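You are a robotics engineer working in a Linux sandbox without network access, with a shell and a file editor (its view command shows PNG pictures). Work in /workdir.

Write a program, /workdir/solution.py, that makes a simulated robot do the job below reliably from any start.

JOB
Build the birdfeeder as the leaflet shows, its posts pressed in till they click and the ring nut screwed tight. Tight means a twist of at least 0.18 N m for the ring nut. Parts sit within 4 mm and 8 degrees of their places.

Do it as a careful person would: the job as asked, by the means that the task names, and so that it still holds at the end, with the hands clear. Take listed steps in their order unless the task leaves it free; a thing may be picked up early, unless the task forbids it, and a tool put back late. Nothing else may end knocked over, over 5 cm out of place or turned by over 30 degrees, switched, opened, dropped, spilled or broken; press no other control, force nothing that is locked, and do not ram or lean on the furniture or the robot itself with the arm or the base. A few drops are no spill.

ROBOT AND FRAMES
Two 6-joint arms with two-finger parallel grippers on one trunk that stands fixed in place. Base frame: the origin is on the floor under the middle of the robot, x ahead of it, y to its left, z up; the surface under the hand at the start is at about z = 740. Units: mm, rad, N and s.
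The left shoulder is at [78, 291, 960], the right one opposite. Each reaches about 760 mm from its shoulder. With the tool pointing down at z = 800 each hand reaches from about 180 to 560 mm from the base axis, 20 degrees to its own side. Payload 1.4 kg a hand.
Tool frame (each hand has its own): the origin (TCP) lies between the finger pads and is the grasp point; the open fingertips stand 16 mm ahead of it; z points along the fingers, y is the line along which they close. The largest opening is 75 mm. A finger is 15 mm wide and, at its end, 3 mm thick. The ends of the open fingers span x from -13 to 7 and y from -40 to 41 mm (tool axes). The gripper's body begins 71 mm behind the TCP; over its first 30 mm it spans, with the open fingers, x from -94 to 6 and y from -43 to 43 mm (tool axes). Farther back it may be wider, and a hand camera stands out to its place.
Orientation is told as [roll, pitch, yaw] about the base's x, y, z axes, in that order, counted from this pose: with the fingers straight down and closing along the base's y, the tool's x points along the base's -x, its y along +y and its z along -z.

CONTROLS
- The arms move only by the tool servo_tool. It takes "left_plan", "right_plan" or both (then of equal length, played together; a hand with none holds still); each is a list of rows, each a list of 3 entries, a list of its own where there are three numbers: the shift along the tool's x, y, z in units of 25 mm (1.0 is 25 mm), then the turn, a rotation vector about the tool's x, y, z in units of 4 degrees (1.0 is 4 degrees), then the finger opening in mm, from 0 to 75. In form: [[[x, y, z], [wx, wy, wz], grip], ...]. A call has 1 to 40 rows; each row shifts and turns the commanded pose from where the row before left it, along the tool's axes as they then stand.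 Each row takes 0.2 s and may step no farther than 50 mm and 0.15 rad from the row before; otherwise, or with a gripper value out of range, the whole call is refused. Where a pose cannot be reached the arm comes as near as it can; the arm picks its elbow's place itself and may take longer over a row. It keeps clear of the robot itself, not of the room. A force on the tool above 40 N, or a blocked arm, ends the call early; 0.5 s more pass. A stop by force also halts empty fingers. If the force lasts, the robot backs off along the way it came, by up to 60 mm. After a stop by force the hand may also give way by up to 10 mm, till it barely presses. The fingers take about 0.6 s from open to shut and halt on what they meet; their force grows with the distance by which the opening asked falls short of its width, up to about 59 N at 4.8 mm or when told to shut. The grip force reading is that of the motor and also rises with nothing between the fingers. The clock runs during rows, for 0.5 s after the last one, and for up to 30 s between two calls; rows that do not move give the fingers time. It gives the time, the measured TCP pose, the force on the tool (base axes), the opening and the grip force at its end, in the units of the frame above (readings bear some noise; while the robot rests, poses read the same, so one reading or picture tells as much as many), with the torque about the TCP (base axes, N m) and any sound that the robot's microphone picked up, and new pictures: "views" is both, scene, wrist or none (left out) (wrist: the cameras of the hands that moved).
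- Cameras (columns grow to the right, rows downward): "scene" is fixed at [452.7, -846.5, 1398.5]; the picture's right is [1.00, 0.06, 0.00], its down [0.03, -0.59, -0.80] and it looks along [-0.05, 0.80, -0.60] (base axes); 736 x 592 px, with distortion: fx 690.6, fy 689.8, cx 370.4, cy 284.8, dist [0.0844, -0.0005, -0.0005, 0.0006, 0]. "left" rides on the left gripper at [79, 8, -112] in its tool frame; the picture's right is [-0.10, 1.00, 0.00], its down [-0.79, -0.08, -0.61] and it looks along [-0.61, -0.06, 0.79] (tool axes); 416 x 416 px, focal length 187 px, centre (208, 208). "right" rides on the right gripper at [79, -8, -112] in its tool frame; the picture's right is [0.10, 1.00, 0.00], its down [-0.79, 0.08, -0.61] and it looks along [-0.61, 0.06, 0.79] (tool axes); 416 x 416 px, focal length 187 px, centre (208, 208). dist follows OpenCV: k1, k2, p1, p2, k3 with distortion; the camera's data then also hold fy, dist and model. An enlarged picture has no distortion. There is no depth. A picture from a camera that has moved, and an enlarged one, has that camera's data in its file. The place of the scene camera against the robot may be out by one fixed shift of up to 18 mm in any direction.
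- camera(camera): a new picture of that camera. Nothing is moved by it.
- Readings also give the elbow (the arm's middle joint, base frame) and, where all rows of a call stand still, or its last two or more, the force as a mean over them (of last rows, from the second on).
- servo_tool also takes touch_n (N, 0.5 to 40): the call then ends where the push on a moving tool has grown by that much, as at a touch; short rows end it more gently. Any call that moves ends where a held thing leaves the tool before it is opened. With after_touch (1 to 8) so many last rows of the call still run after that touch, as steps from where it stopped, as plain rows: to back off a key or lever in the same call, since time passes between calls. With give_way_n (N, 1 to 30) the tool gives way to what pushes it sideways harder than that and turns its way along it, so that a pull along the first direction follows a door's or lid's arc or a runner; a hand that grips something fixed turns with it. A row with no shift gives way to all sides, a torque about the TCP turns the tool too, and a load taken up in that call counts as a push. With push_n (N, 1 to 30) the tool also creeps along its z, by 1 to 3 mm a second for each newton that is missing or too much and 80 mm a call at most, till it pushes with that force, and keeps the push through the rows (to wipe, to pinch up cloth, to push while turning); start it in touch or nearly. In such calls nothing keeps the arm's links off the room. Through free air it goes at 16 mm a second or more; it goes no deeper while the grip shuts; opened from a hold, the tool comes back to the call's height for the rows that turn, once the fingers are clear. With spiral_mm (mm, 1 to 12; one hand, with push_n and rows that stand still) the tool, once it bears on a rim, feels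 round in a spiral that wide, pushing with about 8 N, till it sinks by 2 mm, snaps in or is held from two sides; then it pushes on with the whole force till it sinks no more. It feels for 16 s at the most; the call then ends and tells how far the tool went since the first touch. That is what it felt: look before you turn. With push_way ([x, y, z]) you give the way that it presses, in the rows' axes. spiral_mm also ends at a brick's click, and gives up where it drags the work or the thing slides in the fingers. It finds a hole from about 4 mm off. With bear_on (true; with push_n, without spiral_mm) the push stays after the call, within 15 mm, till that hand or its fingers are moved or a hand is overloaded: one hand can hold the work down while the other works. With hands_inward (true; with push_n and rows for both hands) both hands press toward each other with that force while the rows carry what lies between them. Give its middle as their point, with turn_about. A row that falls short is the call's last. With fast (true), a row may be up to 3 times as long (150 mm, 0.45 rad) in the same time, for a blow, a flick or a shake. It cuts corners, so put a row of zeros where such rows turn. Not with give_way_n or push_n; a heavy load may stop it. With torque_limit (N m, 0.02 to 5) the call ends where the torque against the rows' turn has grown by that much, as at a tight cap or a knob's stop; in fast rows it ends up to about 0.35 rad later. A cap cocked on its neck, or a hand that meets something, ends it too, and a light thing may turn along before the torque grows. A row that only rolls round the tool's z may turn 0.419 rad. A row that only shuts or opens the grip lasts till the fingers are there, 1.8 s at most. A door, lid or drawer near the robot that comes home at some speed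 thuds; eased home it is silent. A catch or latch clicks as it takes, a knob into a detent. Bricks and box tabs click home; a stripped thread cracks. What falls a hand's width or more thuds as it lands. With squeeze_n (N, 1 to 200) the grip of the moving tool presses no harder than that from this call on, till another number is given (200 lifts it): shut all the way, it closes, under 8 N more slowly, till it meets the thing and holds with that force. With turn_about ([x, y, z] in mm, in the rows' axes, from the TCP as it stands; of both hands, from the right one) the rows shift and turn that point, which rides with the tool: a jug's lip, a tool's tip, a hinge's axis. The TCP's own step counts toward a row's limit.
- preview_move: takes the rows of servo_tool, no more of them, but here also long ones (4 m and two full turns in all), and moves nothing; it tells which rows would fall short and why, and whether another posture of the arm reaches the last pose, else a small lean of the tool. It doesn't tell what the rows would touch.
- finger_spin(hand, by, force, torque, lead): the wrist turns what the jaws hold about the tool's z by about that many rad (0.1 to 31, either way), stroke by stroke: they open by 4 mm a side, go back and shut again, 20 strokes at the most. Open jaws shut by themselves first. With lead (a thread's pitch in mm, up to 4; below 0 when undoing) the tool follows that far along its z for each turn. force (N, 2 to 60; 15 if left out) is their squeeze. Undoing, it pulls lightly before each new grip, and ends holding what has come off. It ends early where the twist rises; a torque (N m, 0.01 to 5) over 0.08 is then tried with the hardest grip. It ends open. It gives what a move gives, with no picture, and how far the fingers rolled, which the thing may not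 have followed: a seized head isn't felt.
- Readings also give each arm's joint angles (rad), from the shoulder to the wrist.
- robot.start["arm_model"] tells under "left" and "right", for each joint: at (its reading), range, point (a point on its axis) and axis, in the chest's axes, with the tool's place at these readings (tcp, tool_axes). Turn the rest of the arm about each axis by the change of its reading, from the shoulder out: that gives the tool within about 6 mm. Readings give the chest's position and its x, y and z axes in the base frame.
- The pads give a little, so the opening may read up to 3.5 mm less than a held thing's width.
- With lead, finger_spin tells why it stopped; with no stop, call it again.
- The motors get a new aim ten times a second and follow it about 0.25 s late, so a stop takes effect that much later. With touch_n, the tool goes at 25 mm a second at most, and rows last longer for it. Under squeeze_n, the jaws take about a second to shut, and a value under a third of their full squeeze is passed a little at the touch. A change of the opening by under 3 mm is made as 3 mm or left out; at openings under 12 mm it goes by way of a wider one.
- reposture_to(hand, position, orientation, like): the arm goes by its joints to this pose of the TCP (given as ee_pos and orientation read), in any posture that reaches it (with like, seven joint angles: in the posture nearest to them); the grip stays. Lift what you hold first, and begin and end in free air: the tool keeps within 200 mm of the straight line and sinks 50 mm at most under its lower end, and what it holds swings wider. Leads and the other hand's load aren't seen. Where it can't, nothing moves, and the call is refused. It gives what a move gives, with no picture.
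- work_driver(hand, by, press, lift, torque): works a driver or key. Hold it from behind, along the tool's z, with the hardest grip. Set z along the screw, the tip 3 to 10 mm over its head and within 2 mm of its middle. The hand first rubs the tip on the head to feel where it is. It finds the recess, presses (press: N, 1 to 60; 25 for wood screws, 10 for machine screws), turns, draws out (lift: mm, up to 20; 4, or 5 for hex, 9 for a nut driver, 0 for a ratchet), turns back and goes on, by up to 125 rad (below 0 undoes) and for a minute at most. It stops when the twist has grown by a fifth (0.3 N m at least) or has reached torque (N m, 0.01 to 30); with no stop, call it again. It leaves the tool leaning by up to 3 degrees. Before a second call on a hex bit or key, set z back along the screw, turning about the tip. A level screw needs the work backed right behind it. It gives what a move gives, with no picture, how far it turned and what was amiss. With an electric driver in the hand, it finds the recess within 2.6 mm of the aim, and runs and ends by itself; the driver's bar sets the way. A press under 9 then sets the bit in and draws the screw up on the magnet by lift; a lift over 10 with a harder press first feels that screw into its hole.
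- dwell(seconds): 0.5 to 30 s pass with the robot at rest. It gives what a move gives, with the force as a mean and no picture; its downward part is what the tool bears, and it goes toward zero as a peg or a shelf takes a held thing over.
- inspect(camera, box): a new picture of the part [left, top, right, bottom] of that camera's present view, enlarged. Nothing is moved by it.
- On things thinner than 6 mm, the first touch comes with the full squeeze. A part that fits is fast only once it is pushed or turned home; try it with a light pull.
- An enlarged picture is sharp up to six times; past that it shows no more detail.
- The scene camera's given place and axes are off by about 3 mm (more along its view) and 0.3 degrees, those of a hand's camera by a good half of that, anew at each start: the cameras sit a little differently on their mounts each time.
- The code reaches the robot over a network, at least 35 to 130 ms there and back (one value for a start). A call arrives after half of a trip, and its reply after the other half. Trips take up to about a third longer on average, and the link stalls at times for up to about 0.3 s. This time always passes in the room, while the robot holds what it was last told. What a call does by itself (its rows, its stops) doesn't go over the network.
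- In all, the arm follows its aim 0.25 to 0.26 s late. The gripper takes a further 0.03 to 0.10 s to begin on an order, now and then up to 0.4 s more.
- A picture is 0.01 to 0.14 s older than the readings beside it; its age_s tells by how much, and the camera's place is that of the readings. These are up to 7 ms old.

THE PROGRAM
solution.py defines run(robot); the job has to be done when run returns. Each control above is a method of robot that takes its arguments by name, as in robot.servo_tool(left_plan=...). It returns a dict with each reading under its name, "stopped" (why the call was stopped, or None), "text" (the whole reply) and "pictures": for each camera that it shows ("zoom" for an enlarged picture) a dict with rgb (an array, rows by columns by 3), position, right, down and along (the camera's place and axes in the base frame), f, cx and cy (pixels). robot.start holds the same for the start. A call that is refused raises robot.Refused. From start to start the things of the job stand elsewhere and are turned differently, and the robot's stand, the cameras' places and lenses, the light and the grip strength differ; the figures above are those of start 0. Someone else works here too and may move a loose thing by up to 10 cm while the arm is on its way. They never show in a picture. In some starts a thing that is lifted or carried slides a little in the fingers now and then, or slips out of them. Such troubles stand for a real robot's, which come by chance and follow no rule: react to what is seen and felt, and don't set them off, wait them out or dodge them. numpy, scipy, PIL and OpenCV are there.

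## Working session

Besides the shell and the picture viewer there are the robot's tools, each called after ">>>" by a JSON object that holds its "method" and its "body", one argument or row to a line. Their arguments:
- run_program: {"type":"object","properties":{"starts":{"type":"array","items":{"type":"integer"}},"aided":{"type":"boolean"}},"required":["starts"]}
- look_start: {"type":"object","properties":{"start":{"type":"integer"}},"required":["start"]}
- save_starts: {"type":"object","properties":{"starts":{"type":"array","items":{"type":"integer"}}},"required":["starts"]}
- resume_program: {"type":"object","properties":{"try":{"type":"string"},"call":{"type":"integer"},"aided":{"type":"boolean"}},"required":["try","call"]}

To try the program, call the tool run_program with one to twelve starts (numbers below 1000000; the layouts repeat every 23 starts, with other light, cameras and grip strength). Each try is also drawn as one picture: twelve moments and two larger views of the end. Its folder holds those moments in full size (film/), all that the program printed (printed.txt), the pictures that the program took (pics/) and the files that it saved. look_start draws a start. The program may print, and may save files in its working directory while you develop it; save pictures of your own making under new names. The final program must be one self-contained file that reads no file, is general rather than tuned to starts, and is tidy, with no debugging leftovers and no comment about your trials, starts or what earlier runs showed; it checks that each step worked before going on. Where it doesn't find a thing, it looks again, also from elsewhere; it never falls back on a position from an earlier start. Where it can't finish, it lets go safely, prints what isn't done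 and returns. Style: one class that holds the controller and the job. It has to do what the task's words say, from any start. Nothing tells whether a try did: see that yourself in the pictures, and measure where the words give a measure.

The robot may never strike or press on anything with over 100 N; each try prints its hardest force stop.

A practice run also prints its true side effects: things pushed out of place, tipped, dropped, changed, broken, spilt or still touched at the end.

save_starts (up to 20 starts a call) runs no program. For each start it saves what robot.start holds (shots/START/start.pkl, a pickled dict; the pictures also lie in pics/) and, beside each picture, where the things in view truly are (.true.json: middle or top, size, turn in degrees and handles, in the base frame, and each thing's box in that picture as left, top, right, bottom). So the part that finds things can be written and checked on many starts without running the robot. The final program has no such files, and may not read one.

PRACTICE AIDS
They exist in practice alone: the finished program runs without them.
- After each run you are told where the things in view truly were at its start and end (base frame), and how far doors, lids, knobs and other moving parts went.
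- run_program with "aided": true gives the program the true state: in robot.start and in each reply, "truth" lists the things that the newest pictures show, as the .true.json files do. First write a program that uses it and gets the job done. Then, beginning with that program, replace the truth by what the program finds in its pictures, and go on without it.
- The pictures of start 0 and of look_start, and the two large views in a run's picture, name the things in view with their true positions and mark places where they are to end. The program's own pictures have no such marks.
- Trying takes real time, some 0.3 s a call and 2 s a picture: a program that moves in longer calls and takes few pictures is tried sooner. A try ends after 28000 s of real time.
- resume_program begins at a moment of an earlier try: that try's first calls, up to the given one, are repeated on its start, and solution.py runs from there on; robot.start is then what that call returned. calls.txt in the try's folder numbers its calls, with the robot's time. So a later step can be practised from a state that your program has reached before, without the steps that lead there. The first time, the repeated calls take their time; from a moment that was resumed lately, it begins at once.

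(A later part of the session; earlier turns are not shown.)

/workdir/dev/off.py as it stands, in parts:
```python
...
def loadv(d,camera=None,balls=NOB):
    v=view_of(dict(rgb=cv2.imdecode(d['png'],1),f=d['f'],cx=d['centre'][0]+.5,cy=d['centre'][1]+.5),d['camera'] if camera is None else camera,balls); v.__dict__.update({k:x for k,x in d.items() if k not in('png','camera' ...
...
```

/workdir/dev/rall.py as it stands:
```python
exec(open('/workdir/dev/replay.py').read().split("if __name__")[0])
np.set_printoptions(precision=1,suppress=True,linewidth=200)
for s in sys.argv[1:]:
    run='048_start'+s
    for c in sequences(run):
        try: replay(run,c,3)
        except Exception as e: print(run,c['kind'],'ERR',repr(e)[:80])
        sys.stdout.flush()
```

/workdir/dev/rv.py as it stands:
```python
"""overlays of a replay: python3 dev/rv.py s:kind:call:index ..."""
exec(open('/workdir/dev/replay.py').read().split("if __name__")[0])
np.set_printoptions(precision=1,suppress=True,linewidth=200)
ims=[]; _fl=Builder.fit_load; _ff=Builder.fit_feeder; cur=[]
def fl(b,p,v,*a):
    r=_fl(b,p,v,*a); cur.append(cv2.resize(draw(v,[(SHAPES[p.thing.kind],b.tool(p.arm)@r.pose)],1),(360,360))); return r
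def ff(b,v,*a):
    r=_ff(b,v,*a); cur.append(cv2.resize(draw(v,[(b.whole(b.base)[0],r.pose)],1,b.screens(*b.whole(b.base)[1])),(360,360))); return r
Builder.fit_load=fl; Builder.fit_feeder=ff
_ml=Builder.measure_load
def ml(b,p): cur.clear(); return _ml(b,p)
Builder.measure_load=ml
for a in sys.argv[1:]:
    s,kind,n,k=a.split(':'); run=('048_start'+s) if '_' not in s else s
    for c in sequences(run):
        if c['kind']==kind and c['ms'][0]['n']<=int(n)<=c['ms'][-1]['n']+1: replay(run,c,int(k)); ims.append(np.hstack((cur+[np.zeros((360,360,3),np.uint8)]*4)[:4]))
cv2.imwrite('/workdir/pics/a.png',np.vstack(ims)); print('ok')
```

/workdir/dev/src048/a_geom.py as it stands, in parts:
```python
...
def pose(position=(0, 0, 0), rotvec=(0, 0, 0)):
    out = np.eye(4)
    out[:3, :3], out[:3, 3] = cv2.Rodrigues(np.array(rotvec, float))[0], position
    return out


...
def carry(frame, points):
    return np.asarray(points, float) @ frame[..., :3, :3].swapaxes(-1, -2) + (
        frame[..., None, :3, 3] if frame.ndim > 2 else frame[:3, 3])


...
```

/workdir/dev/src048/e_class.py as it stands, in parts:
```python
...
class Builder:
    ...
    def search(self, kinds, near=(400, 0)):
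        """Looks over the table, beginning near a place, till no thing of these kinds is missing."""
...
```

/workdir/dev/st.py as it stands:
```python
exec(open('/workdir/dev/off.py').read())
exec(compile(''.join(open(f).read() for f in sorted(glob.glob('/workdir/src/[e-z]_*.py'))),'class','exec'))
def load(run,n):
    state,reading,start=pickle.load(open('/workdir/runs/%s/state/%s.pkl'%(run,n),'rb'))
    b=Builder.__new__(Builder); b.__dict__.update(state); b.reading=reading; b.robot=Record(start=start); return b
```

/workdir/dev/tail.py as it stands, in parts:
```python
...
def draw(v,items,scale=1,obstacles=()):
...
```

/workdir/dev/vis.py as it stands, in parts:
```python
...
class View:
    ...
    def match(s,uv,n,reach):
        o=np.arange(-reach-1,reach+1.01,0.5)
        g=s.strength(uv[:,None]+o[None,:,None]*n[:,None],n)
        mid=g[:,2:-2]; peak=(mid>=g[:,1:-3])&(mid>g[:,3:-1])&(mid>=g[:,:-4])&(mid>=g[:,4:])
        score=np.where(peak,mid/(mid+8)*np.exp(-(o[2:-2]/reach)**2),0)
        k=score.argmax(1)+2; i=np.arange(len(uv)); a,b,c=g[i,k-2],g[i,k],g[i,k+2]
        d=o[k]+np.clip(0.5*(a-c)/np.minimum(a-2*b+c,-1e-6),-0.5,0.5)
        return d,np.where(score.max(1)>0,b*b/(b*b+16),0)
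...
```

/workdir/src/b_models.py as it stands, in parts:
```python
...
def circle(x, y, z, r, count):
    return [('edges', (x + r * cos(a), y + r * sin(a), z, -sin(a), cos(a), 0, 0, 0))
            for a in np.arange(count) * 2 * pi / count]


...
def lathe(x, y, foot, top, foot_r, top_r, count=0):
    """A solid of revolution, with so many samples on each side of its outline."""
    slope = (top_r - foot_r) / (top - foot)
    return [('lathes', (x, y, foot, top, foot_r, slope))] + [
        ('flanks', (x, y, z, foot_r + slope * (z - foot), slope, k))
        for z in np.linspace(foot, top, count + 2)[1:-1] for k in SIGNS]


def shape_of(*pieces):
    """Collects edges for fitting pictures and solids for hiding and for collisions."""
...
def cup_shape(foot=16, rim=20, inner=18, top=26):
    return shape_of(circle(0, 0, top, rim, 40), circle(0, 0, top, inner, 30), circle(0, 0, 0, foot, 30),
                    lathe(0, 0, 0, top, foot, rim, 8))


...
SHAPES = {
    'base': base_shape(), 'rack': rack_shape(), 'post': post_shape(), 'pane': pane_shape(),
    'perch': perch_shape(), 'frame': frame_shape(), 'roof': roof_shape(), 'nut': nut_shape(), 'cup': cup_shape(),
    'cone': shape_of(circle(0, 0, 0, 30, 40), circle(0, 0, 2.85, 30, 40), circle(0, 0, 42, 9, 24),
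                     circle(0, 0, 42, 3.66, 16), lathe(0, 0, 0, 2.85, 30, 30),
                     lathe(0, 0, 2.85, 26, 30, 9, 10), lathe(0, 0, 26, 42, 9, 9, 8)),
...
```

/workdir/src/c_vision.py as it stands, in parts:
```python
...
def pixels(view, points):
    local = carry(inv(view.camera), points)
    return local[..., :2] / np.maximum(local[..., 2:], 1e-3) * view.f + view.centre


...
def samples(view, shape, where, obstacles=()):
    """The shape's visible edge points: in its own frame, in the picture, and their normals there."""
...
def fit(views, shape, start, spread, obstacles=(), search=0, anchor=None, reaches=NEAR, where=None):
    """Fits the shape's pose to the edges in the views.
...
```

```bash
cd /workdir && grep -v "reply" runs/048_start8/log.txt | awk '/CHECKPOINT survey/{exit} {print}' | grep -v " no s\|nothing\|scan " | cut -c1-150 | head -50; grep -A12 -E "^\[7(5[5-9]|6[0-4]) " runs/048_start8/log.txt | cut -c1-150 | head -30
```

```text
[4 7s 7w] search ['base', 'rack']
[27 58s 73w]   identify base OK s0.70/0.88 q0.97 722 [ 476.1   41.1  750.7    3.7   -1.8 -101.1]
[60 116s 130w]   identify rack OK s0.64/0.70 q0.79 789 [ 578.7 -298.7  747.4   -3.    -1.5   -4.9]
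[60 116s 130w] calibrate right base 7
[66 129s 140w] refind base right
[67 129s 142w] search ['base'] 
[74 146s 172w]   identify base OK s0.71/0.70 q0.64 516 [476.2   4.4 741.2  -8.    2.9 169.7]
[76 155s 180w] refind base right
[78 155s 191w] search ['base'] 
[85 175s 224w]   identify base OK s0.84/0.69 q0.66 534 [475.7   3.7 741.8  -7.7   2.7 169.7]
[87 183s 230w] refind base right
[88 183s 231w] search ['base'] 
[96 203s 261w]   identify base OK s0.70/0.79 q0.95 683 [ 470.9   28.5  743.3    1.4   -1.1 -101.7]
[108 221s 280w] calibrate right rack 3
[110 224s 283w] refind rack right
[112 224s 287w] search ['rack'] 
[115 228s 291w]   identify rack OK s0.72/0.74 q0.82 708 [ 564.2 -252.1  740.    -0.3    0.2   -2.3]
[121 240s 302w] calibrate left base 7
[124 247s 310w] refind base left
[125 247s 311w] search ['base'] 
[131 256s 334w]   identify base OK s0.67/0.70 q0.63 503 [476.    3.9 741.3  -7.9   2.8 169.7]
[133 263s 339w] refind base left
[134 263s 340w] search ['base'] 
[141 278s 362w]   identify base OK s0.67/0.77 q0.94 694 [441.5  41.9 738.6  -0.2   0.1 -97.9]
[143 283s 365w] refind base left
[144 283s 366w] search ['base'] 
[156 309s 402w]   identify base OK s0.67/0.78 q0.94 696 [441.9  41.5 738.7  -0.2   0.1 -97.9]
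[158 315s 406w] refind base left
[160 315s 414w] search ['base'] 
[171 344s 445w]   identify base OK s0.67/0.78 q0.94 693 [443.   40.2 738.9  -0.2   0.  -98.1]
[175 352s 452w] refind base left
[176 352s 453w] search ['base'] 
[183 369s 482w]   identify base OK s0.71/0.69 q0.66 532 [ 475.4    4.3  742.2    2.8   -5.2 -100. ]
[203 403s 513w] search ['frame', 'roof'] 
[206 406s 516w]   identify roof OK s0.97/0.95 q0.96 186 [495.5 441.9 740.3   0.1   0.1  26.5]
[207 406s 517w]   identify frame OK s0.79/0.85 q1.00 260 [294.7 407.7 740.3   0.2  -0.1  81.7]
[207 406s 517w] calibrate left frame 3
[213 420s 529w] search  
[218 426s 535w]   identify cone OK s0.89/0.96 q0.96 108 [511.9 262.9 740.   -0.4   0.2   0.6]
[219 426s 536w]   identify cup OK s0.81/0.85 q0.66 61 [348.8 210.  740.5   0.1   0.1  -0. ]
[220 426s 537w]   identify washer OK s0.83/0.93 q0.95 81 [374.8 276.6 739.9  -0.3  -0.1  -0. ]
[221 426s 539w]   identify nut OK s0.82/0.90 q0.80 57 [310.4 272.  739.2   1.   -0.3  95.9]
[224 432s 545w]   identify cup OK s0.69/0.88 q0.77 77 [263.6 178.3 738.2  -0.1   0.    1.2]
[225 432s 547w]   identify perch OK s0.74/0.88 q0.90 97 [266.1 -84.7 736.8  -0.5   0.2  60.9]
[226 432s 549w]   identify perch OK s0.71/0.74 q0.93 70 [255.8  58.1 737.7  -0.1  -0.1  66.3]
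[227 432s 550w]   identify perch OK s0.71/0.76 q0.91 105 [ 271.  -210.8  737.6   -0.1    0.    86. ]
[269 502s 618w]   identify perch OK s0.79/0.86 q0.86 83 [ 321.6 -367.6  740.3   -0.2    0.4  101.1]
[759 1101s 1472w]   held 11.0 [ 0.52  0.   -0.5   0.   -0.    0.  ]
[759 1101s 1472w] line_up 
[759 1101s 1472w] line_up 
[762 1109s 1485w]   fit fit_feeder base q0.52 330 [12.87 -0.82  1.52  0.21 -2.81  0.  ]
[762 1109s 1485w] line_up RAISED the base was not where it had been
[762 1109s 1485w] line_up RAISED the base was not where it had been
[762 1109s 1485w] install RAISED the base was not where it had been
[762 1109s 1485w] CHECKPOINT trouble
[764 1109s 1487w] TROUBLE [('bird perch', [273.0, -85.0, 761.0], 0), ('bird perch', [278.0, -211.0, 761.0], 0), ('bird perch', [540.0, 25.0, 799.0], 2
[764 1109s 1487w] install perch
[764 1109s 1487w] line_up 
[764 1109s 1487w] line_up 
[767 1118s 1499w]   fit fit_feeder base q0.87 457 [-0.14  1.28 -0.26 -0.34 -0.01 -0.07]
[767 1118s 1499w] watch  
[769 1121s 1504w]   fit fit_feeder base q0.86 550 [ 1.99  0.57  1.68  0.25 -0.26  0.13]
[769 1121s 1504w]   eye [ -92.09 -249.43  184.07] 32/38/0
[769 1121s 1504w] measure_load 
[770 1121s 1505w]   fit fit_feeder base q0.92 263 [ 0.12  0.06  0.11  0.01  0.04 -0.01]
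[771 1121s 1506w]   fit fit_feeder base q0.91 180 [-0.02  0.03  0.08  0.    0.03  0.02]
[771 1121s 1506w]   fit fit_grip perch q0.93 129 [ 0.66 -0.21 -0.47 -0.38 -0.29 -0.08]
[771 1121s 1506w]   seen True [-2.98 -4.81 34.05] rot [2.11 0.36 0.96] F [0.1, 0.6, 0.8] lag [ 4.53 -4.46  1.61] w 11.0
[772 1123s 1507w] measure_load 
[773 1123s 1508w]   fit fit_feeder base q0.93 235 [ 1.01  1.79  0.02 -0.    0.09  0.16]
[774 1123s 1508w]   fit fit_feeder base q0.93 162 [ 0.08 -0.15  0.2  -0.   -0.    0.  ]
```

```bash
cd /workdir && sleep 200; pgrep -f rall.py; cat > /tmp/rs.py <<'EOF'
import re,numpy as np,collections
rows=collections.defaultdict(list)
for l in open('/tmp/ra.txt').readlines()+open('/tmp/rb.txt').readlines():
    m=re.match(r'(\S+) (\w+) (\d+) new \[(.*?)\] old \[(.*?)\] G \[(.*?)\] (.*)',l)
    if not m: print(l.strip()[:150]); continue
    new,old,G=[np.array(m[k].split(),float) for k in (4,5,6)]
    q=re.match(r'q (\S+)/(\d+) (\S+)/(\d+)\|(\S+)/(\d+) (\S+)/(\d+) miss \[(.*?)\] chi (\d+)',m[7]); t=float(re.search(r'([\d.]+)s$',l.strip())[1])
    d=np.linalg.norm(new-old)
    if q: rows[m[2]].append([float(q[k]) for k in (1,3,5,7,10)]+[d,t])
    if d>2.5 or not q and not m[7].startswith('None') or q and (int(q[10])>20): print(l.strip()[:190])
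np.set_printoptions(precision=2,suppress=True,linewidth=150)
for k,v in rows.items():
    v=np.array(v); print(k,len(v),'q10',np.percentile(v[:,:4],10,axis=0),'q50',np.median(v[:,:4],0),'chi/d/t 50',np.median(v[:,4:],0),'90',np.percentile(v[:,4:],90,axis=0))
EOF
python3 /tmp/rs.py | tail -60
```

```text
_start0 cup 568 new [-0.2 -2.  23.4] old [-0.7 -1.2 23.2] G [-5.4 -0.4 -0.4 -2.  -0.4  2.2] q 0.94/148 0.54/43|0.96/150 0.62/44 miss [ 0.1  0.6 -0.6] chi 47  0.3s
_start1 cone 140 new [ -1.7  -1.9 224.6] old [ -2.1  -3.8 226.2] G [-0.9  0.2  2.4  0.   1.5 -0.1] q 0.83/43 0.93/67|0.98/48 0.92/76 miss [1.2 0.3 5.7] chi 29  0.4s
_start1 cone 148 new [  1.7   1.3 226.1] old [  1.   -1.2 227.8] G [-1.1  0.1  2.9  0.   2.  -0.1] q 0.77/43 0.85/64|1.00/44 0.78/56 miss [ 1.4 -0.4 11.3] chi 124  2.9s
_start1 cone 156 new [  1.2   1.9 240. ] old [  2.    2.2 236.8] G [-2.6  0.1  6.4  0.3  0.4 -0.3] q 0.84/47 0.88/67|0.89/48 0.92/65 miss [-0.6  2.2  8. ] chi 235  0.3s
_start1 cone 164 new [  0.3  -3.4 227.8] old [  0.4  -3.6 226.3] G [-0.5  0.2  1.3  0.   1.7 -0.1] q 0.77/43 0.92/69|0.91/31 0.91/73 miss [-1.9  0.9  8.3] chi 49  0.5s
_start1 cone 172 new [ -0.2  -1.8 240.1] old [  2.    3.9 234.7] G [-0.5  0.2  1.1  0.1  0.8 -0.1] q 0.82/46 0.88/66|0.95/53 0.91/60 miss [-4.1  3.5  5.5] chi 46  0.3s
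_start1 cone 175 new [ -1.9  -6.8 226.1] old [ -0.2  -1.6 220.4] G [-0.5  0.1  1.1  0.   1.1 -0. ] q 0.87/45 0.90/65|0.98/46 0.92/72 miss [-0.8  1.5  0.1] chi 1  0.1s
_start1 cone 178 new [ -1.4  -5.  221.8] old [  0.4   0.2 216.1] G [-0.4  0.1  1.1 -0.   1.1 -0. ] q 0.93/43 0.86/62|0.95/40 0.94/73 miss [-0.6  1.5 -0.2] chi 1  IN 0.1s
_start1 cup 533 new [ 4.6  9.6 34.2] old [ 5.  10.  34.4] G [-3.3 -0.1  6.6 -1.2 -1.2  2. ] q 0.91/322 0.88/72|0.85/139 0.66/45 miss [-0.4  0.6 -0.4] chi 24  2.9s
_start1 cup 539 new [ 0.4 -1.8 18.5] old [ 0.1 -2.  17.9] G [-4.2  0.   6.9 -0.1  0.   2. ] q 0.83/155 0.81/67|0.93/97 0.52/40 miss [-2.8 -3.8  0.5] chi 33  0.3s
_start1 cup 570 new [ 0.1  3.9 33.5] old [ 0.   5.1 33.6] G [ 0.3  0.2  0.7  0.1  2.7 -1.9] q 0.94/320 0.65/54|0.96/133 0.64/45 miss [ 4.   2.9 -1.1] chi 37  2.7s
_start1 cup 577 new [ 0.2 -0.5 16.2] old [-0.7 -0.4 16.2] G [ 0.9 -0.1 -0.4  0.8  1.9 -3. ] q 0.83/162 0.69/60|0.94/96 0.66/38 miss [ 2.9  4.9 -1.2] chi 21  0.5s
_start2 cup 797 new [ 1.4  6.2 40. ] old [-3.1  3.8 35.8] G [  3.9  -0.4  -3.    1.6 -14.2  -0.9] q 0.83/75 0.62/53|0.84/150 0.60/51 miss [  1.2 -13.2  -1.6] chi 1797  4.3s
_start2 cup 800 new [-0.   0.2 24. ] old [-1.4 -0.3 24.1] G [-0.6 -0.7 -1.4  0.8 -3.  -0.6] q 0.84/58 0.60/38|0.86/152 0.61/53 miss [-0.3 -9.6  0.8] chi 59  0.3s
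_start2 cup 831 new [-8.2 10.2 28.4] old [-1.2  6.  35. ] G [  0.5  -0.4   7.3   1.6 -16.3  -2.3] q 0.77/110 0.70/39|0.96/108 0.70/53 miss [-15.1 -16.5  -0.9] chi 107  2.9s
_start2 cup 834 new [-4.9  5.4 16. ] old [ 2.3  1.5 25.2] G [  0.6  -0.8  10.6   0.7 -18.6  -1.9] q 0.81/101 0.70/44|0.94/85 0.68/52 miss [ 1.4 -3.4 -2.6] chi 80  0.4s
_start2 cup 837 new [-6.9  3.2 17.3] old [ 0.7 -2.  15.2] G [  6.1  -0.2   2.4   1.3 -22.7   0.4] q 0.79/79 0.68/42|0.93/56 0.00/0 miss [  1.5  -0.4 -10.4] chi 0  0.9s
_start4 cup 570 new [-3.  -5.2 35.8] old [-3.  -5.2 36.1] G [-1.8 -0.2 -1.  -0.4  0.6 -0.2] q 0.91/87 0.75/61|0.92/163 0.61/50 miss [0.6 2.  0.2] chi 27  3.0s
_start4 perch 644 new [  1.8   4.8 129.5] old [  2.8  -0.8 129. ] G [-6.1  0.  -2.2  0.  -0.8  0. ] q 0.85/348 1.00/42|0.77/180 0.98/101 miss [-0.8  1.4  1.5] chi 1  0.7s
_start4 perch 648 new [-1.6  6.1 25.9] old [-0.7  0.4 25.7] G [-6.1  0.  -2.2  0.  -0.8  0. ] None  0.1s
_start4 perch 650 new [-1.5  7.  17.5] old [-0.6  1.3 17.4] G [-6.1  0.  -2.2  0.  -0.8  0. ] None  0.1s
_start4 nut 967 new [ 1.6 -0.7 14.7] old [ 1.8 -0.3 14.5] G [ 1.2 -0.3 -3.3  0.6  2.3 -0.8] q 0.95/39 0.81/94|0.83/43 0.79/65 miss [ 1.  -1.  -0.7] chi 25  0.2s
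_start6 perch 617 new [ 2.  -2.  22.7] old [ 3.6 -2.7 23.1] G [ 1.5  0.  -2.6 -0.8 -1.4 -0.4] q 0.85/184 1.00/61|0.97/71 0.89/97 miss [ 2.2 -2.1  0.6] chi 21  0.2s
_start6 washer 874 new [-0.9 -0.  21.7] old [-0.7  0.  20.6] G [ 1.1  0.  -3.4 -0.1  0.4  0. ] q 0.90/60 0.96/64|0.89/59 0.85/35 miss [-2.6  1.2 -0.5] chi 43  0.4s
_start7 post 196 new [-2.2  2.6 31.4] old [ 0.1  1.3 33.6] G [ 1.   0.2 -0.3 -0.5  0.2  0.2] q 0.96/322 0.80/89|0.98/298 0.94/119 miss [ 0.5 -3.8  2.5] chi 71  0.4s
_start7 nut 835 new [ 0.3 -3.5 23.3] old [ 0.1 -2.4 23.8] G [-2.5  0.  -3.2 -3.1  2.  -2.9] q 0.64/25 0.75/55|0.72/39 0.68/61 miss [ 2.  -2.9 -5.4] chi 24  3.2s
_start8 post 383 new [ 5.2  0.8 14.5] old [ 0.2  0.  16.1] G [-0.8  0.2  0.7  0.1  3.8  0.1] q 0.93/369 0.82/90|0.91/256 0.91/99 miss [ 0.9  6.6 -0.5] chi 28 try [-0.47  0.44 12.5 ] 0.3s
_start8 cup 688 new [-1.8 -2.7 36. ] old [-1.6 -2.4 36.1] G [-2.8 -0.5  3.1  0.5  0.6  0.6] q 0.93/273 0.65/55|0.95/178 0.67/51 miss [ 0.2 -2.2  0.2] chi 22  2.8s
_start8 cup 694 new [ 0.6  0.8 19. ] old [ 0.5  0.8 19.2] G [-2.9 -0.3  3.4  0.9 -0.1 -0.1] q 0.90/159 0.64/54|0.90/147 0.61/46 miss [-0.1  0.7 -0. ] chi 35  0.2s
_start8 perch 857 new [ -4.9 -11.1 130.3] old [  0.  -10.7 130.4] G [10.1 -0.3 -5.1  0.  -1.2 -0. ] q 0.76/184 0.93/55|0.73/191 0.93/99 miss [-1.   1.4  0.6] chi 1  1.0s
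_start8 perch 861 new [-6.5  0.  25.5] old [-1.6  0.2 25.2] G [10.1 -0.3 -5.1  0.  -1.2 -0. ] None  0.1s
_start8 perch 863 new [-5.6 -0.8 17.2] old [-0.7 -0.7 16.9] G [10.1 -0.3 -5.1  0.  -1.2 -0. ] None  0.1s
_start9 cone 177 new [ -0.4   6.5 226.7] old [  3.5   2.7 224.2] G [ 0.7  0.   1.6 -0.   0.7 -0. ] q 0.77/37 0.92/90|1.00/39 0.90/90 miss [ 4.1 -4.1  3.6] chi 11  0.3s
_start9 cone 180 new [ -2.9   5.5 220.9] old [  0.9   1.4 217.4] G [ 1.   0.1  0.5 -0.1  0.5  0.1] q 0.95/40 0.86/84|1.00/28 0.94/92 miss [ 1.5 -1.4  0.7] chi 2  0.1s
_start9 cone 200 new [-11.   -3.7 235.9] old [-10.1  -4.7 235.1] G [0. 0. 0. 0. 0. 0.] the cone cannot be seen in the hand  5.1s
_start9 cone 210 new [  3.9  -9.7 233.5] old [  4.3 -10.2 232.3] G [0. 0. 0. 0. 0. 0.] the cone cannot be seen in the hand  5.0s
start10 post 184 new [14.4 -2.3 27.1] old [13.3 -2.  36.7] G [ 6.6 -0.1  6.4  0.1 -5.8  0.1] q 0.95/310 0.86/99|0.97/227 0.88/110 miss [ 0.6  0.6 -0.2] chi 17  1.6s
start10 post 188 new [ 3.   1.6 15. ] old [ 2.4  1.7 24.9] G [ 7.5 -0.1  5.1  0.1 -6.6 -0. ] q 0.95/361 0.90/105|0.97/185 0.90/110 miss [0.  0.7 0.4] chi 1  0.2s
start10 post 191 new [ 2.9  1.1 14.1] old [ 2.6  1.2 28. ] G [ 8.  -0.1  4.1  0.1 -5.9 -0.1] q 0.95/353 0.86/83|0.98/184 0.92/108 miss [-0.   0.6  0.6] chi 1  0.2s
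start10 post 220 new [ 6.8 23.  -1.5] old [-11.1  22.5  17.7] G [ 9.5 -0.  -4.5 -0.1  7.2  0.3] q 0.86/297 0.77/68|0.94/251 0.00/0 miss [-0.7 -0.  -0. ] chi 0  4.0s
start10 post 224 new [15.2 -0.2  0.2] old [-4.4 -0.  15.6] G [ 9.5 -0.  -4.5 -0.1  7.2  0.3] the feeder is not where it had been  0.3s
start10 post 227 new [17.2 -1.2 -0.4] old [-1.9 -0.9 16.6] G [ 9.5 -0.  -4.5 -0.1  7.2  0.3] the feeder is not where it had been  0.3s
start11 post 299 new [-0.2  1.3 33.3] old [-0.1  1.  33.4] G [ 0.8  0.2 -1.8  0.4 -0.7 -0.1] q 0.93/494 0.77/101|0.84/362 0.88/82 miss [ 1.4 -2.1 -4. ] chi 25  2.2s
start11 cup 523 new [ 1.5  0.8 39.7] old [ 1.3  0.6 39.3] G [-3.5 -0.5 -1.8 -0.3  1.9  0.2] q 0.68/60 0.64/28|0.94/269 0.76/63 miss [ 1.5  2.5 -8.2] chi 26  2.8s
start11 cup 567 new [-0.2  0.4 17.4] old [ 0.5  0.4 17.5] G [-2.9 -0.2  0.1  2.5 -1.1 -1.1] q 0.88/155 0.53/44|0.91/128 0.63/42 miss [-1.1 -1.1  0.1] chi 35 try [0.26 0.64 1.34] IN 0.2s
cone 40 q10 [0.77 0.86 0.86 0.9 ] q50 [0.94 0.95 0.93 0.96] chi/d/t 50 [1.   0.62 0.2 ] 90 [30.7   6.05  0.41]
post 112 q10 [0.87 0.74 0.85 0.79] q50 [0.94 0.82 0.92 0.88] chi/d/t 50 [1.   0.24 0.2 ] 90 [3.   0.71 1.9 ]
pane 114 q10 [0.79 0.83 0.74 0.82] q50 [0.86 0.9  0.78 0.94] chi/d/t 50 [1.   0.35 0.5 ] 90 [2.   0.75 1.07]
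cup 47 q10 [0.69 0.55 0.85 0.53] q50 [0.88 0.66 0.92 0.63] chi/d/t 50 [11.    0.51  0.5 ] 90 [41.    1.87  3.1 ]
perch 77 q10 [0.81 0.74 0.84 0.85] q50 [0.87 0.87 0.91 0.91] chi/d/t 50 [2.  0.3 0.2] 90 [10.2   0.84  1.44]
frame 18 q10 [0.79 0.81 0.74 0.95] q50 [0.83 0.94 0.79 0.97] chi/d/t 50 [1.   0.32 0.5 ] 90 [3.   1.23 1.29]
roof 18 q10 [0.   0.85 0.82 0.86] q50 [0.   0.87 0.86 0.9 ] chi/d/t 50 [0.   0.22 0.2 ] 90 [1.   0.97 0.89]
washer 18 q10 [0.   0.85 0.82 0.76] q50 [0.91 0.91 0.91 0.85] chi/d/t 50 [3.5  0.64 0.45] 90 [6.3  0.97 1.73]
nut 12 q10 [0.73 0.7  0.72 0.68] q50 [0.87 0.81 0.87 0.77] chi/d/t 50 [5.   0.99 0.3 ] 90 [22.5   1.11  3.2 ]
```

```bash
cd /workdir && python3 dev/rv.py 2:cup:798:1 0:cup:568:2 1:cone:149:1 7:post:196:1 8:post:384:3 2>&1 | cut -c1-200
```

```text
_start2 cup 797 new [ 1.4  6.2 40. ] old [-3.1  3.8 35.8] G [  3.9  -0.4  -3.    1.6 -14.2  -0.9] q 0.83/75 0.62/53|0.84/150 0.60/51 miss [  1.2 -13.2  -1.6] chi 1797  4.9s
_start0 cup 565 new [ 3.8  1.4 40.2] old [ 3.3  2.  40. ] G [-5.  -0.3 -0.7 -2.  -1.   1.9] q 0.90/182 0.59/48|0.98/173 0.59/44 miss [-0.1 -1.1  0.8] chi 11  5.8s
_start0 cup 568 new [-0.2 -2.  23.4] old [-0.7 -1.2 23.2] G [-5.4 -0.4 -0.4 -2.  -0.4  2.2] q 0.94/148 0.54/43|0.96/150 0.62/44 miss [ 0.1  0.6 -0.6] chi 47  0.4s
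_start1 cone 148 new [  1.7   1.3 226.1] old [  1.   -1.2 227.8] G [-1.1  0.1  2.9  0.   2.  -0.1] q 0.77/43 0.85/64|1.00/44 0.78/56 miss [ 1.4 -0.4 11.3] chi 124  3.8s
_start7 post 196 new [-2.2  2.6 31.4] old [ 0.1  1.3 33.6] G [ 1.   0.2 -0.3 -0.5  0.2  0.2] q 0.96/322 0.80/89|0.98/298 0.94/119 miss [ 0.5 -3.8  2.5] chi 71  0.5s
_start8 post 377 new [ 0.5  1.8 33.2] old [ 0.5  1.7 33.3] G [-0.4  0.1 -0.8 -0.3  0.4  0.1] q 0.95/394 0.81/91|0.91/290 0.90/95 miss [-0.1 -0.5 -0.3] chi 0  2.1s
_start8 post 380 new [ 0.8 -0.7 18.7] old [ 0.8 -0.8 18.7] G [-0.4  0.  -0.8 -0.3  0.5  0.2] q 0.95/376 0.81/92|0.92/262 0.89/98 miss [-0.1 -0.1 -0. ] chi 0  0.3s
_start8 post 383 new [ 5.2  0.8 14.5] old [ 0.2  0.  16.1] G [-0.8  0.2  0.7  0.1  3.8  0.1] q 0.93/369 0.82/90|0.91/256 0.91/99 miss [ 0.9  6.6 -0.5] chi 28 try [-0.47  0.44 12.5 ] 0.4s
ok
```

View /workdir/pics/a.png

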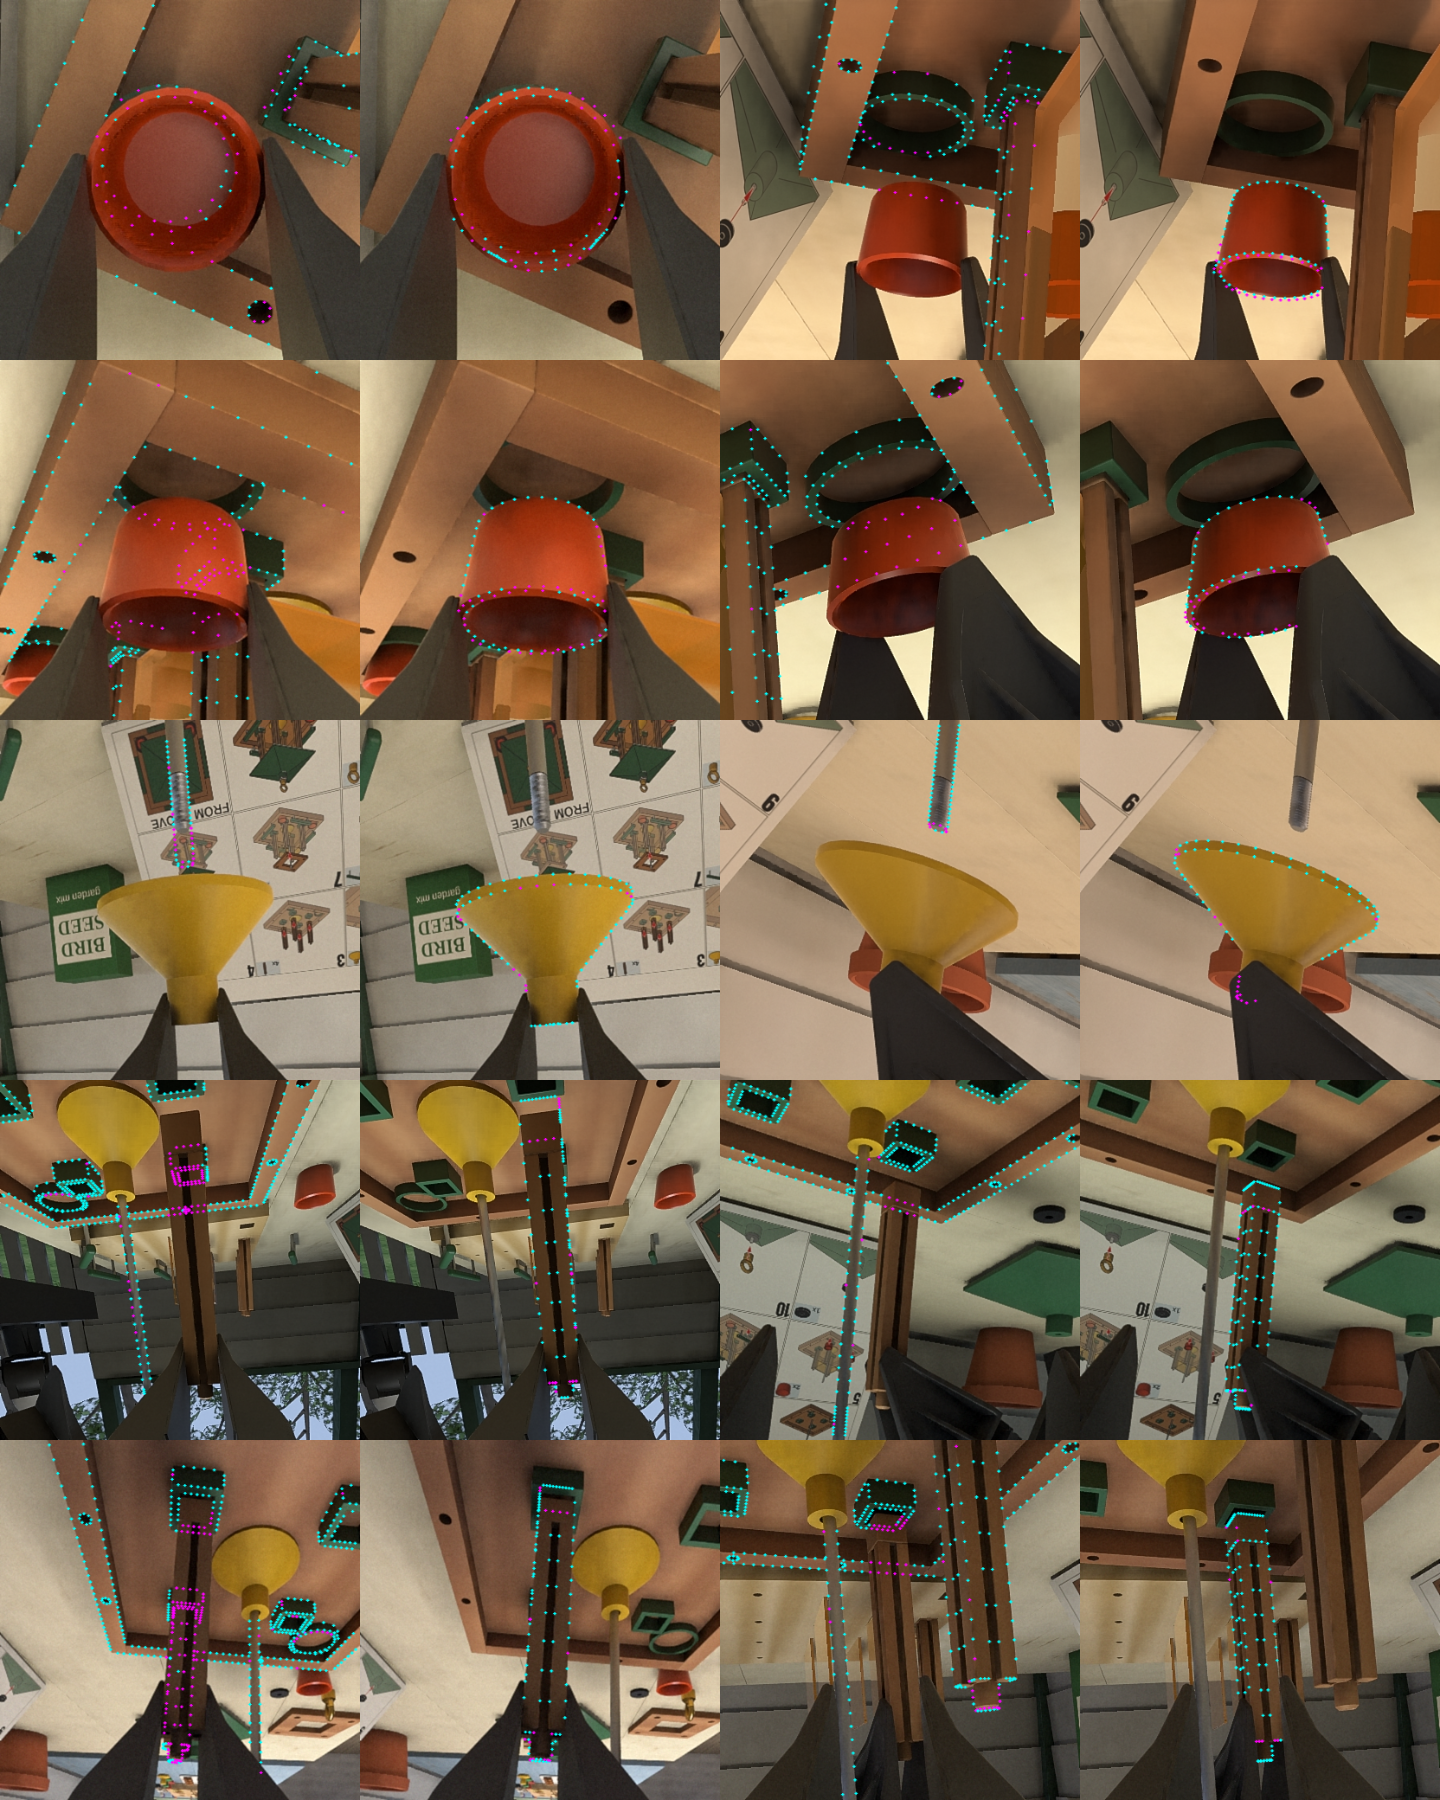

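```bash
cd /workdir && cat > /tmp/cup.py <<'EOF'
exec(open('/workdir/dev/st.py').read())
fs=sorted(glob.glob('runs/048_start*/v/*placed_cup*.pkl'))+sorted(glob.glob('runs/048_start*/v/*measure_cup*.pkl'))[::5]
D=[pickle.load(open(f,'rb')) for f in fs]; D=[d for d in D if d['quality']>0.55][:50]; V=[loadv(d,balls=d['balls']) for d in D]; print(len(D),len(fs))
def score(p):
    sh=cup_shape(*p); q=[]
    for d,v in zip(D,V):
        obs=[(SHAPES[k],w) for k,w in d['obstacles']]
        r=fit([v],sh,d['pose'],(1,1,0.7,0.5,0.5,0.1),obs,reaches=(4,3,2,1.5)); q.append(r.quality)
    return np.mean(q)
p=[16,20,18,26]; best=score(p); print(p,best)
for st in (0.6,0.6,0.3,0.3):
    for i in (1,2,0,3):
        for k in (-1,1):
            while True:
                t=list(p); t[i]+=k*st; s=score(t)
                if s<=best: break
                p,best=t,s
    print(np.round(p,2),round(best,3))
ims=[cv2.resize(draw(v,[(cup_shape(*p),fit([v],cup_shape(*p),d['pose'],(1,1,0.7,0.5,0.5,0.1)).pose)],1),(400,400)) for d,v in list(zip(D,V))[::6][:8]]
cv2.imwrite('pics/a.png',np.vstack([np.hstack(ims[:4]),np.hstack(ims[4:8])])); print('ok')
EOF
python3 /tmp/cup.py
```

```text
41 43
[16, 20, 18, 26] 0.6646164160225756
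[16.6 20.  18.  26. ] 0.675
[16.6 20.  18.  26. ] 0.675
[16.6 20.  18.  25.7] 0.676
[16.9 20.  18.  25.7] 0.681Traceback (most recent call last):
  File "/tmp/cup.py", line 20, in <module>
    cv2.imwrite('pics/a.png',np.vstack([np.hstack(ims[:4]),np.hstack(ims[4:8])])); print('ok')
                             ~~~~~~~~~^^^^^^^^^^^^^^^^^^^^^^^^^^^^^^^^^^^^^^^^^^
    return _nx.concatenate(arrs, 0, dtype=dtype, casting=casting)
           ~~~~~~~~~~~~~~~^^^^^^^^^^^^^^^^^^^^^^^^^^^^^^^^^^^^^^^
ValueError: all the input array dimensions except for the concatenation axis must match exactly, but along dimension 1, the array at index 0 has size 1600 and the array at index 1 has size 1200
```

```bash
cd /workdir && cat > /tmp/cup2.py <<'EOF'
exec(open('/workdir/dev/st.py').read())
fs=sorted(glob.glob('runs/048_start*/v/*measure_cup*.pkl'))
D=[pickle.load(open(f,'rb')) for f in fs]; D=[d for d in D if d['quality']>0.6]
D.sort(key=lambda d:-d['camera'][2,2]); D=[D[0],D[3],D[len(D)//2],D[-1]]
ims=[]
for d in D:
    v=loadv(d,balls=d['balls']); c=pixels(v,carry(d['pose'],(0,0,13))); s=v.f/norm(v.camera[:3,3]-d['pose'][:3,3]); h=27*s; k=600/(2*h)
    M=np.array([[k,0,300-k*c[0]],[0,k,300-k*c[1]]]); im=cv2.warpAffine(v.rgb[...,::-1].copy(),M,(600,600),flags=cv2.INTER_CUBIC)
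    for p in samples(v,SHAPES['cup'],d['pose'])[1]: cv2.circle(im,tuple(int(x) for x in M@[*p,1]),2,(255,255,0),-1)
    ims.append(im)
cv2.imwrite('pics/a.png',np.vstack([np.hstack(ims[:2]),np.hstack(ims[2:])])); print('ok')
EOF
python3 /tmp/cup2.py
```

```text
ok
```

View /workdir/pics/a.png

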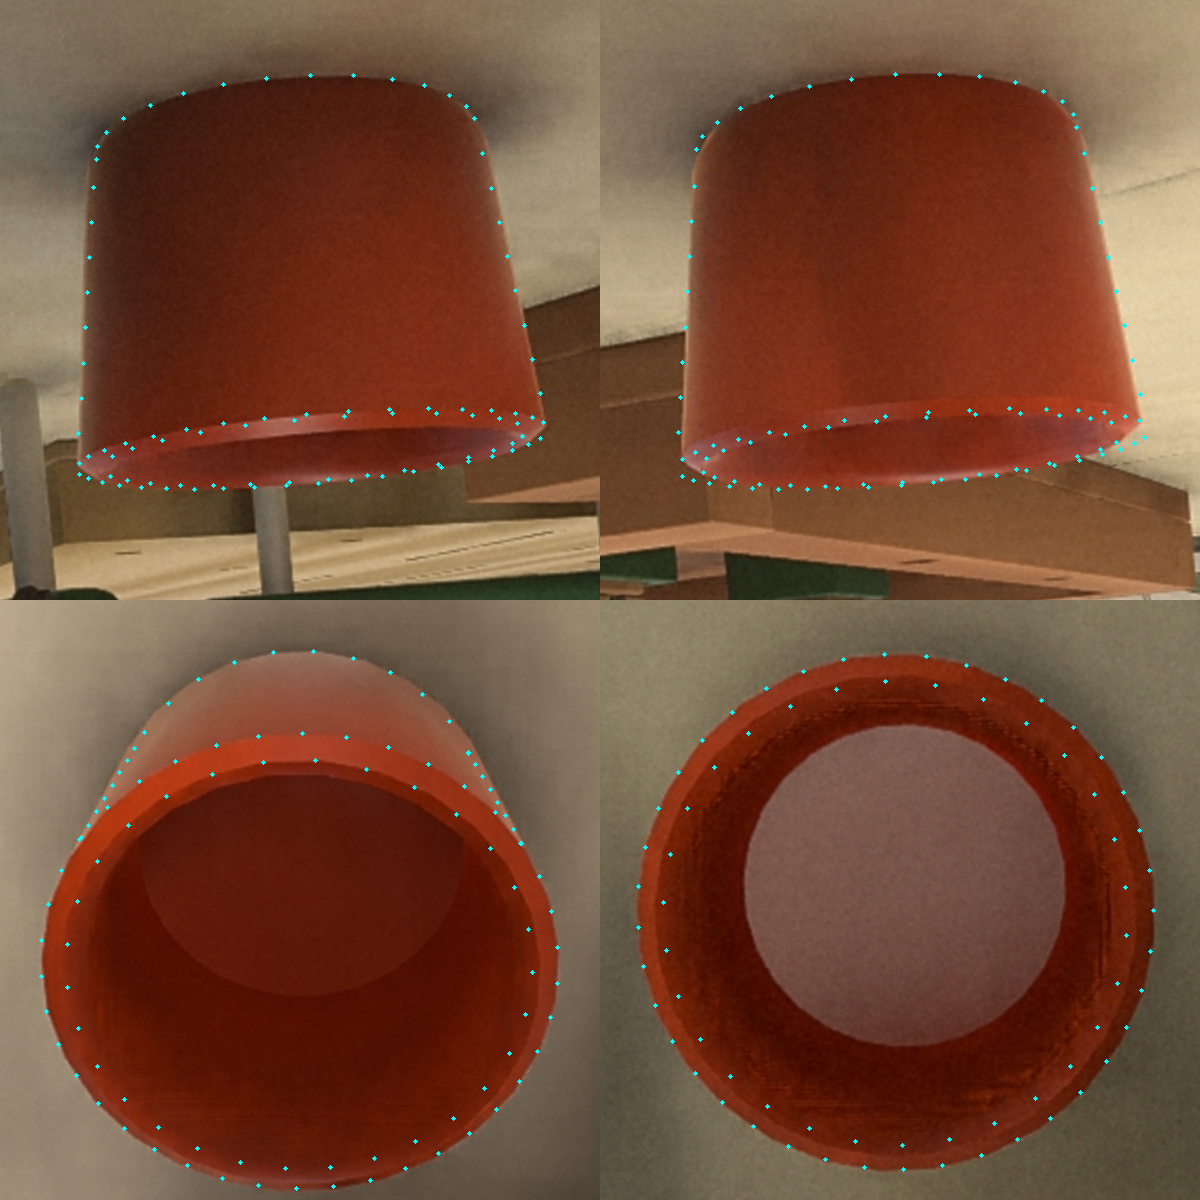

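```bash
cd /workdir && cat > /tmp/cup.py <<'EOF'
exec(open('/workdir/dev/st.py').read())
def cup_shape(foot,rim,top,crest,peak):
    return shape_of(circle(0, 0, top, rim, 40), circle(0, 0, peak, crest, 16), circle(0, 0, 0, foot, 30),
                    lathe(0, 0, 0, top, foot, rim, 10), lathe(0,0,top,peak,rim,crest))
fs=sorted(glob.glob('runs/048_start*/v/*placed_cup*.pkl'))+sorted(glob.glob('runs/048_start*/v/*measure_cup*.pkl'))[::3]
D=[pickle.load(open(f,'rb')) for f in fs]; D=[d for d in D if d['quality']>0.55][:60]; V=[loadv(d,balls=d['balls']) for d in D]; print(len(D),len(fs))
def score(p):
    sh=cup_shape(*p); q=[]
    for d,v in zip(D,V):
        obs=[(SHAPES[k],w) for k,w in d['obstacles']]
        r=fit([v],sh,d['pose'],(2,2,2,0.7,0.7,0.1),obs,reaches=(6,4,3,2,1.5)); q.append((r.quality,(r.pose-d['pose'])[2,3]))
    return np.mean(q,0)
p=[16,19.6,25,18.6,26]; best=score(p); print(p,best)
for st in (0.6,0.3,0.3):
    for i in (0,2,3,4):
        for k in (-1,1):
            while True:
                t=list(p); t[i]+=k*st; s=score(t) if t[4]>t[2]+0.1 else [0]
                if s[0]<=best[0]: break
                p,best=t,s
    print(np.round(p,2),best.round(3))
EOF
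python3 /tmp/cup.py; grep -h "cup" runs/048_start0/log.txt | grep TROUBLE | head -2 | cut -c1-200; python3 - <<'EOF'
import json,glob
for f in glob.glob('/workdir/shots/0/pics/*.true.json'):
    d=json.load(open(f)); d=d if isinstance(d,list) else d.get('things',d)
    print([(t['name'],t.get('size')) for t in d if 'cup' in t['name']][:1])
EOF
```

```text
48 50
[16, 19.6, 25, 18.6, 26] [0.71 1.67]
[16.6 19.6 25.6 18.6 26. ] [0.76 1.46]
[16.6 19.6 25.6 18.3 26.6] [0.83 1.3 ]
[16.6 19.6 25.6 18.  26.6] [0.85 1.43]
[548 746s 1072w] TROUBLE [('jelly cup', [622.0, 268.0, 753.0], 0), ('jelly cup', [357.0, 21.0, 761.0], 0)]
[('jelly cup', [40.0, 38.0, 26.0])]
[('jelly cup', [40.0, 38.0, 26.0])]
[('jelly cup', [40.0, 38.0, 26.0])]
```

```bash
cd /workdir && sed -i 's/^p=\[16,19.6,25,18.6,26\]/p=[16.1,19,24.9,17.5,25.9]/; s/for st in (0.6,0.3,0.3)/for st in (0.25,)/' /tmp/cup.py && python3 /tmp/cup.py
```

```text
48 50
[16.1, 19, 24.9, 17.5, 25.9] [0.63 1.29]
[16.1 19.  24.9 17.5 25.9] [0.63 1.28]
```

```bash
cd /workdir && cat >> /tmp/cup.py <<'EOF'
for p in ([16.6,19.6,25.6,18.,26.6],[16.3,19.3,25.2,17.7,26.2],[16.9,19.9,26,18.3,27]):
    sh=cup_shape(*p); z=[]
    for d,v in zip(D,V):
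        r=fit([v],sh,d['pose'],(6,6,6,0.7,0.7,0.1),reaches=(8,6,4,3,2,2,1.5)); z.append((r.quality,(r.pose[2,3]-740+4)%8.5-4,(d['pose'][2,3]-740+4)%8.5-4))
    print(p,np.median(z,0).round(2),np.std(z,0).round(2))
EOF
sed -i 's/for st in (0.25,)/for st in ()/' /tmp/cup.py; python3 /tmp/cup.py
```

```text
48 50
[16.1, 19, 24.9, 17.5, 25.9] [0.63 1.29]
[16.6, 19.6, 25.6, 18.0, 26.6] [ 0.72  1.39 -0.2 ] [0.14 1.66 1.  ]
[16.3, 19.3, 25.2, 17.7, 26.2] [ 0.71  2.1  -0.2 ] [0.13 2.55 1.  ]
[16.9, 19.9, 26, 18.3, 27] [ 0.72 -0.26 -0.2 ] [0.13 1.08 1.  ]
```

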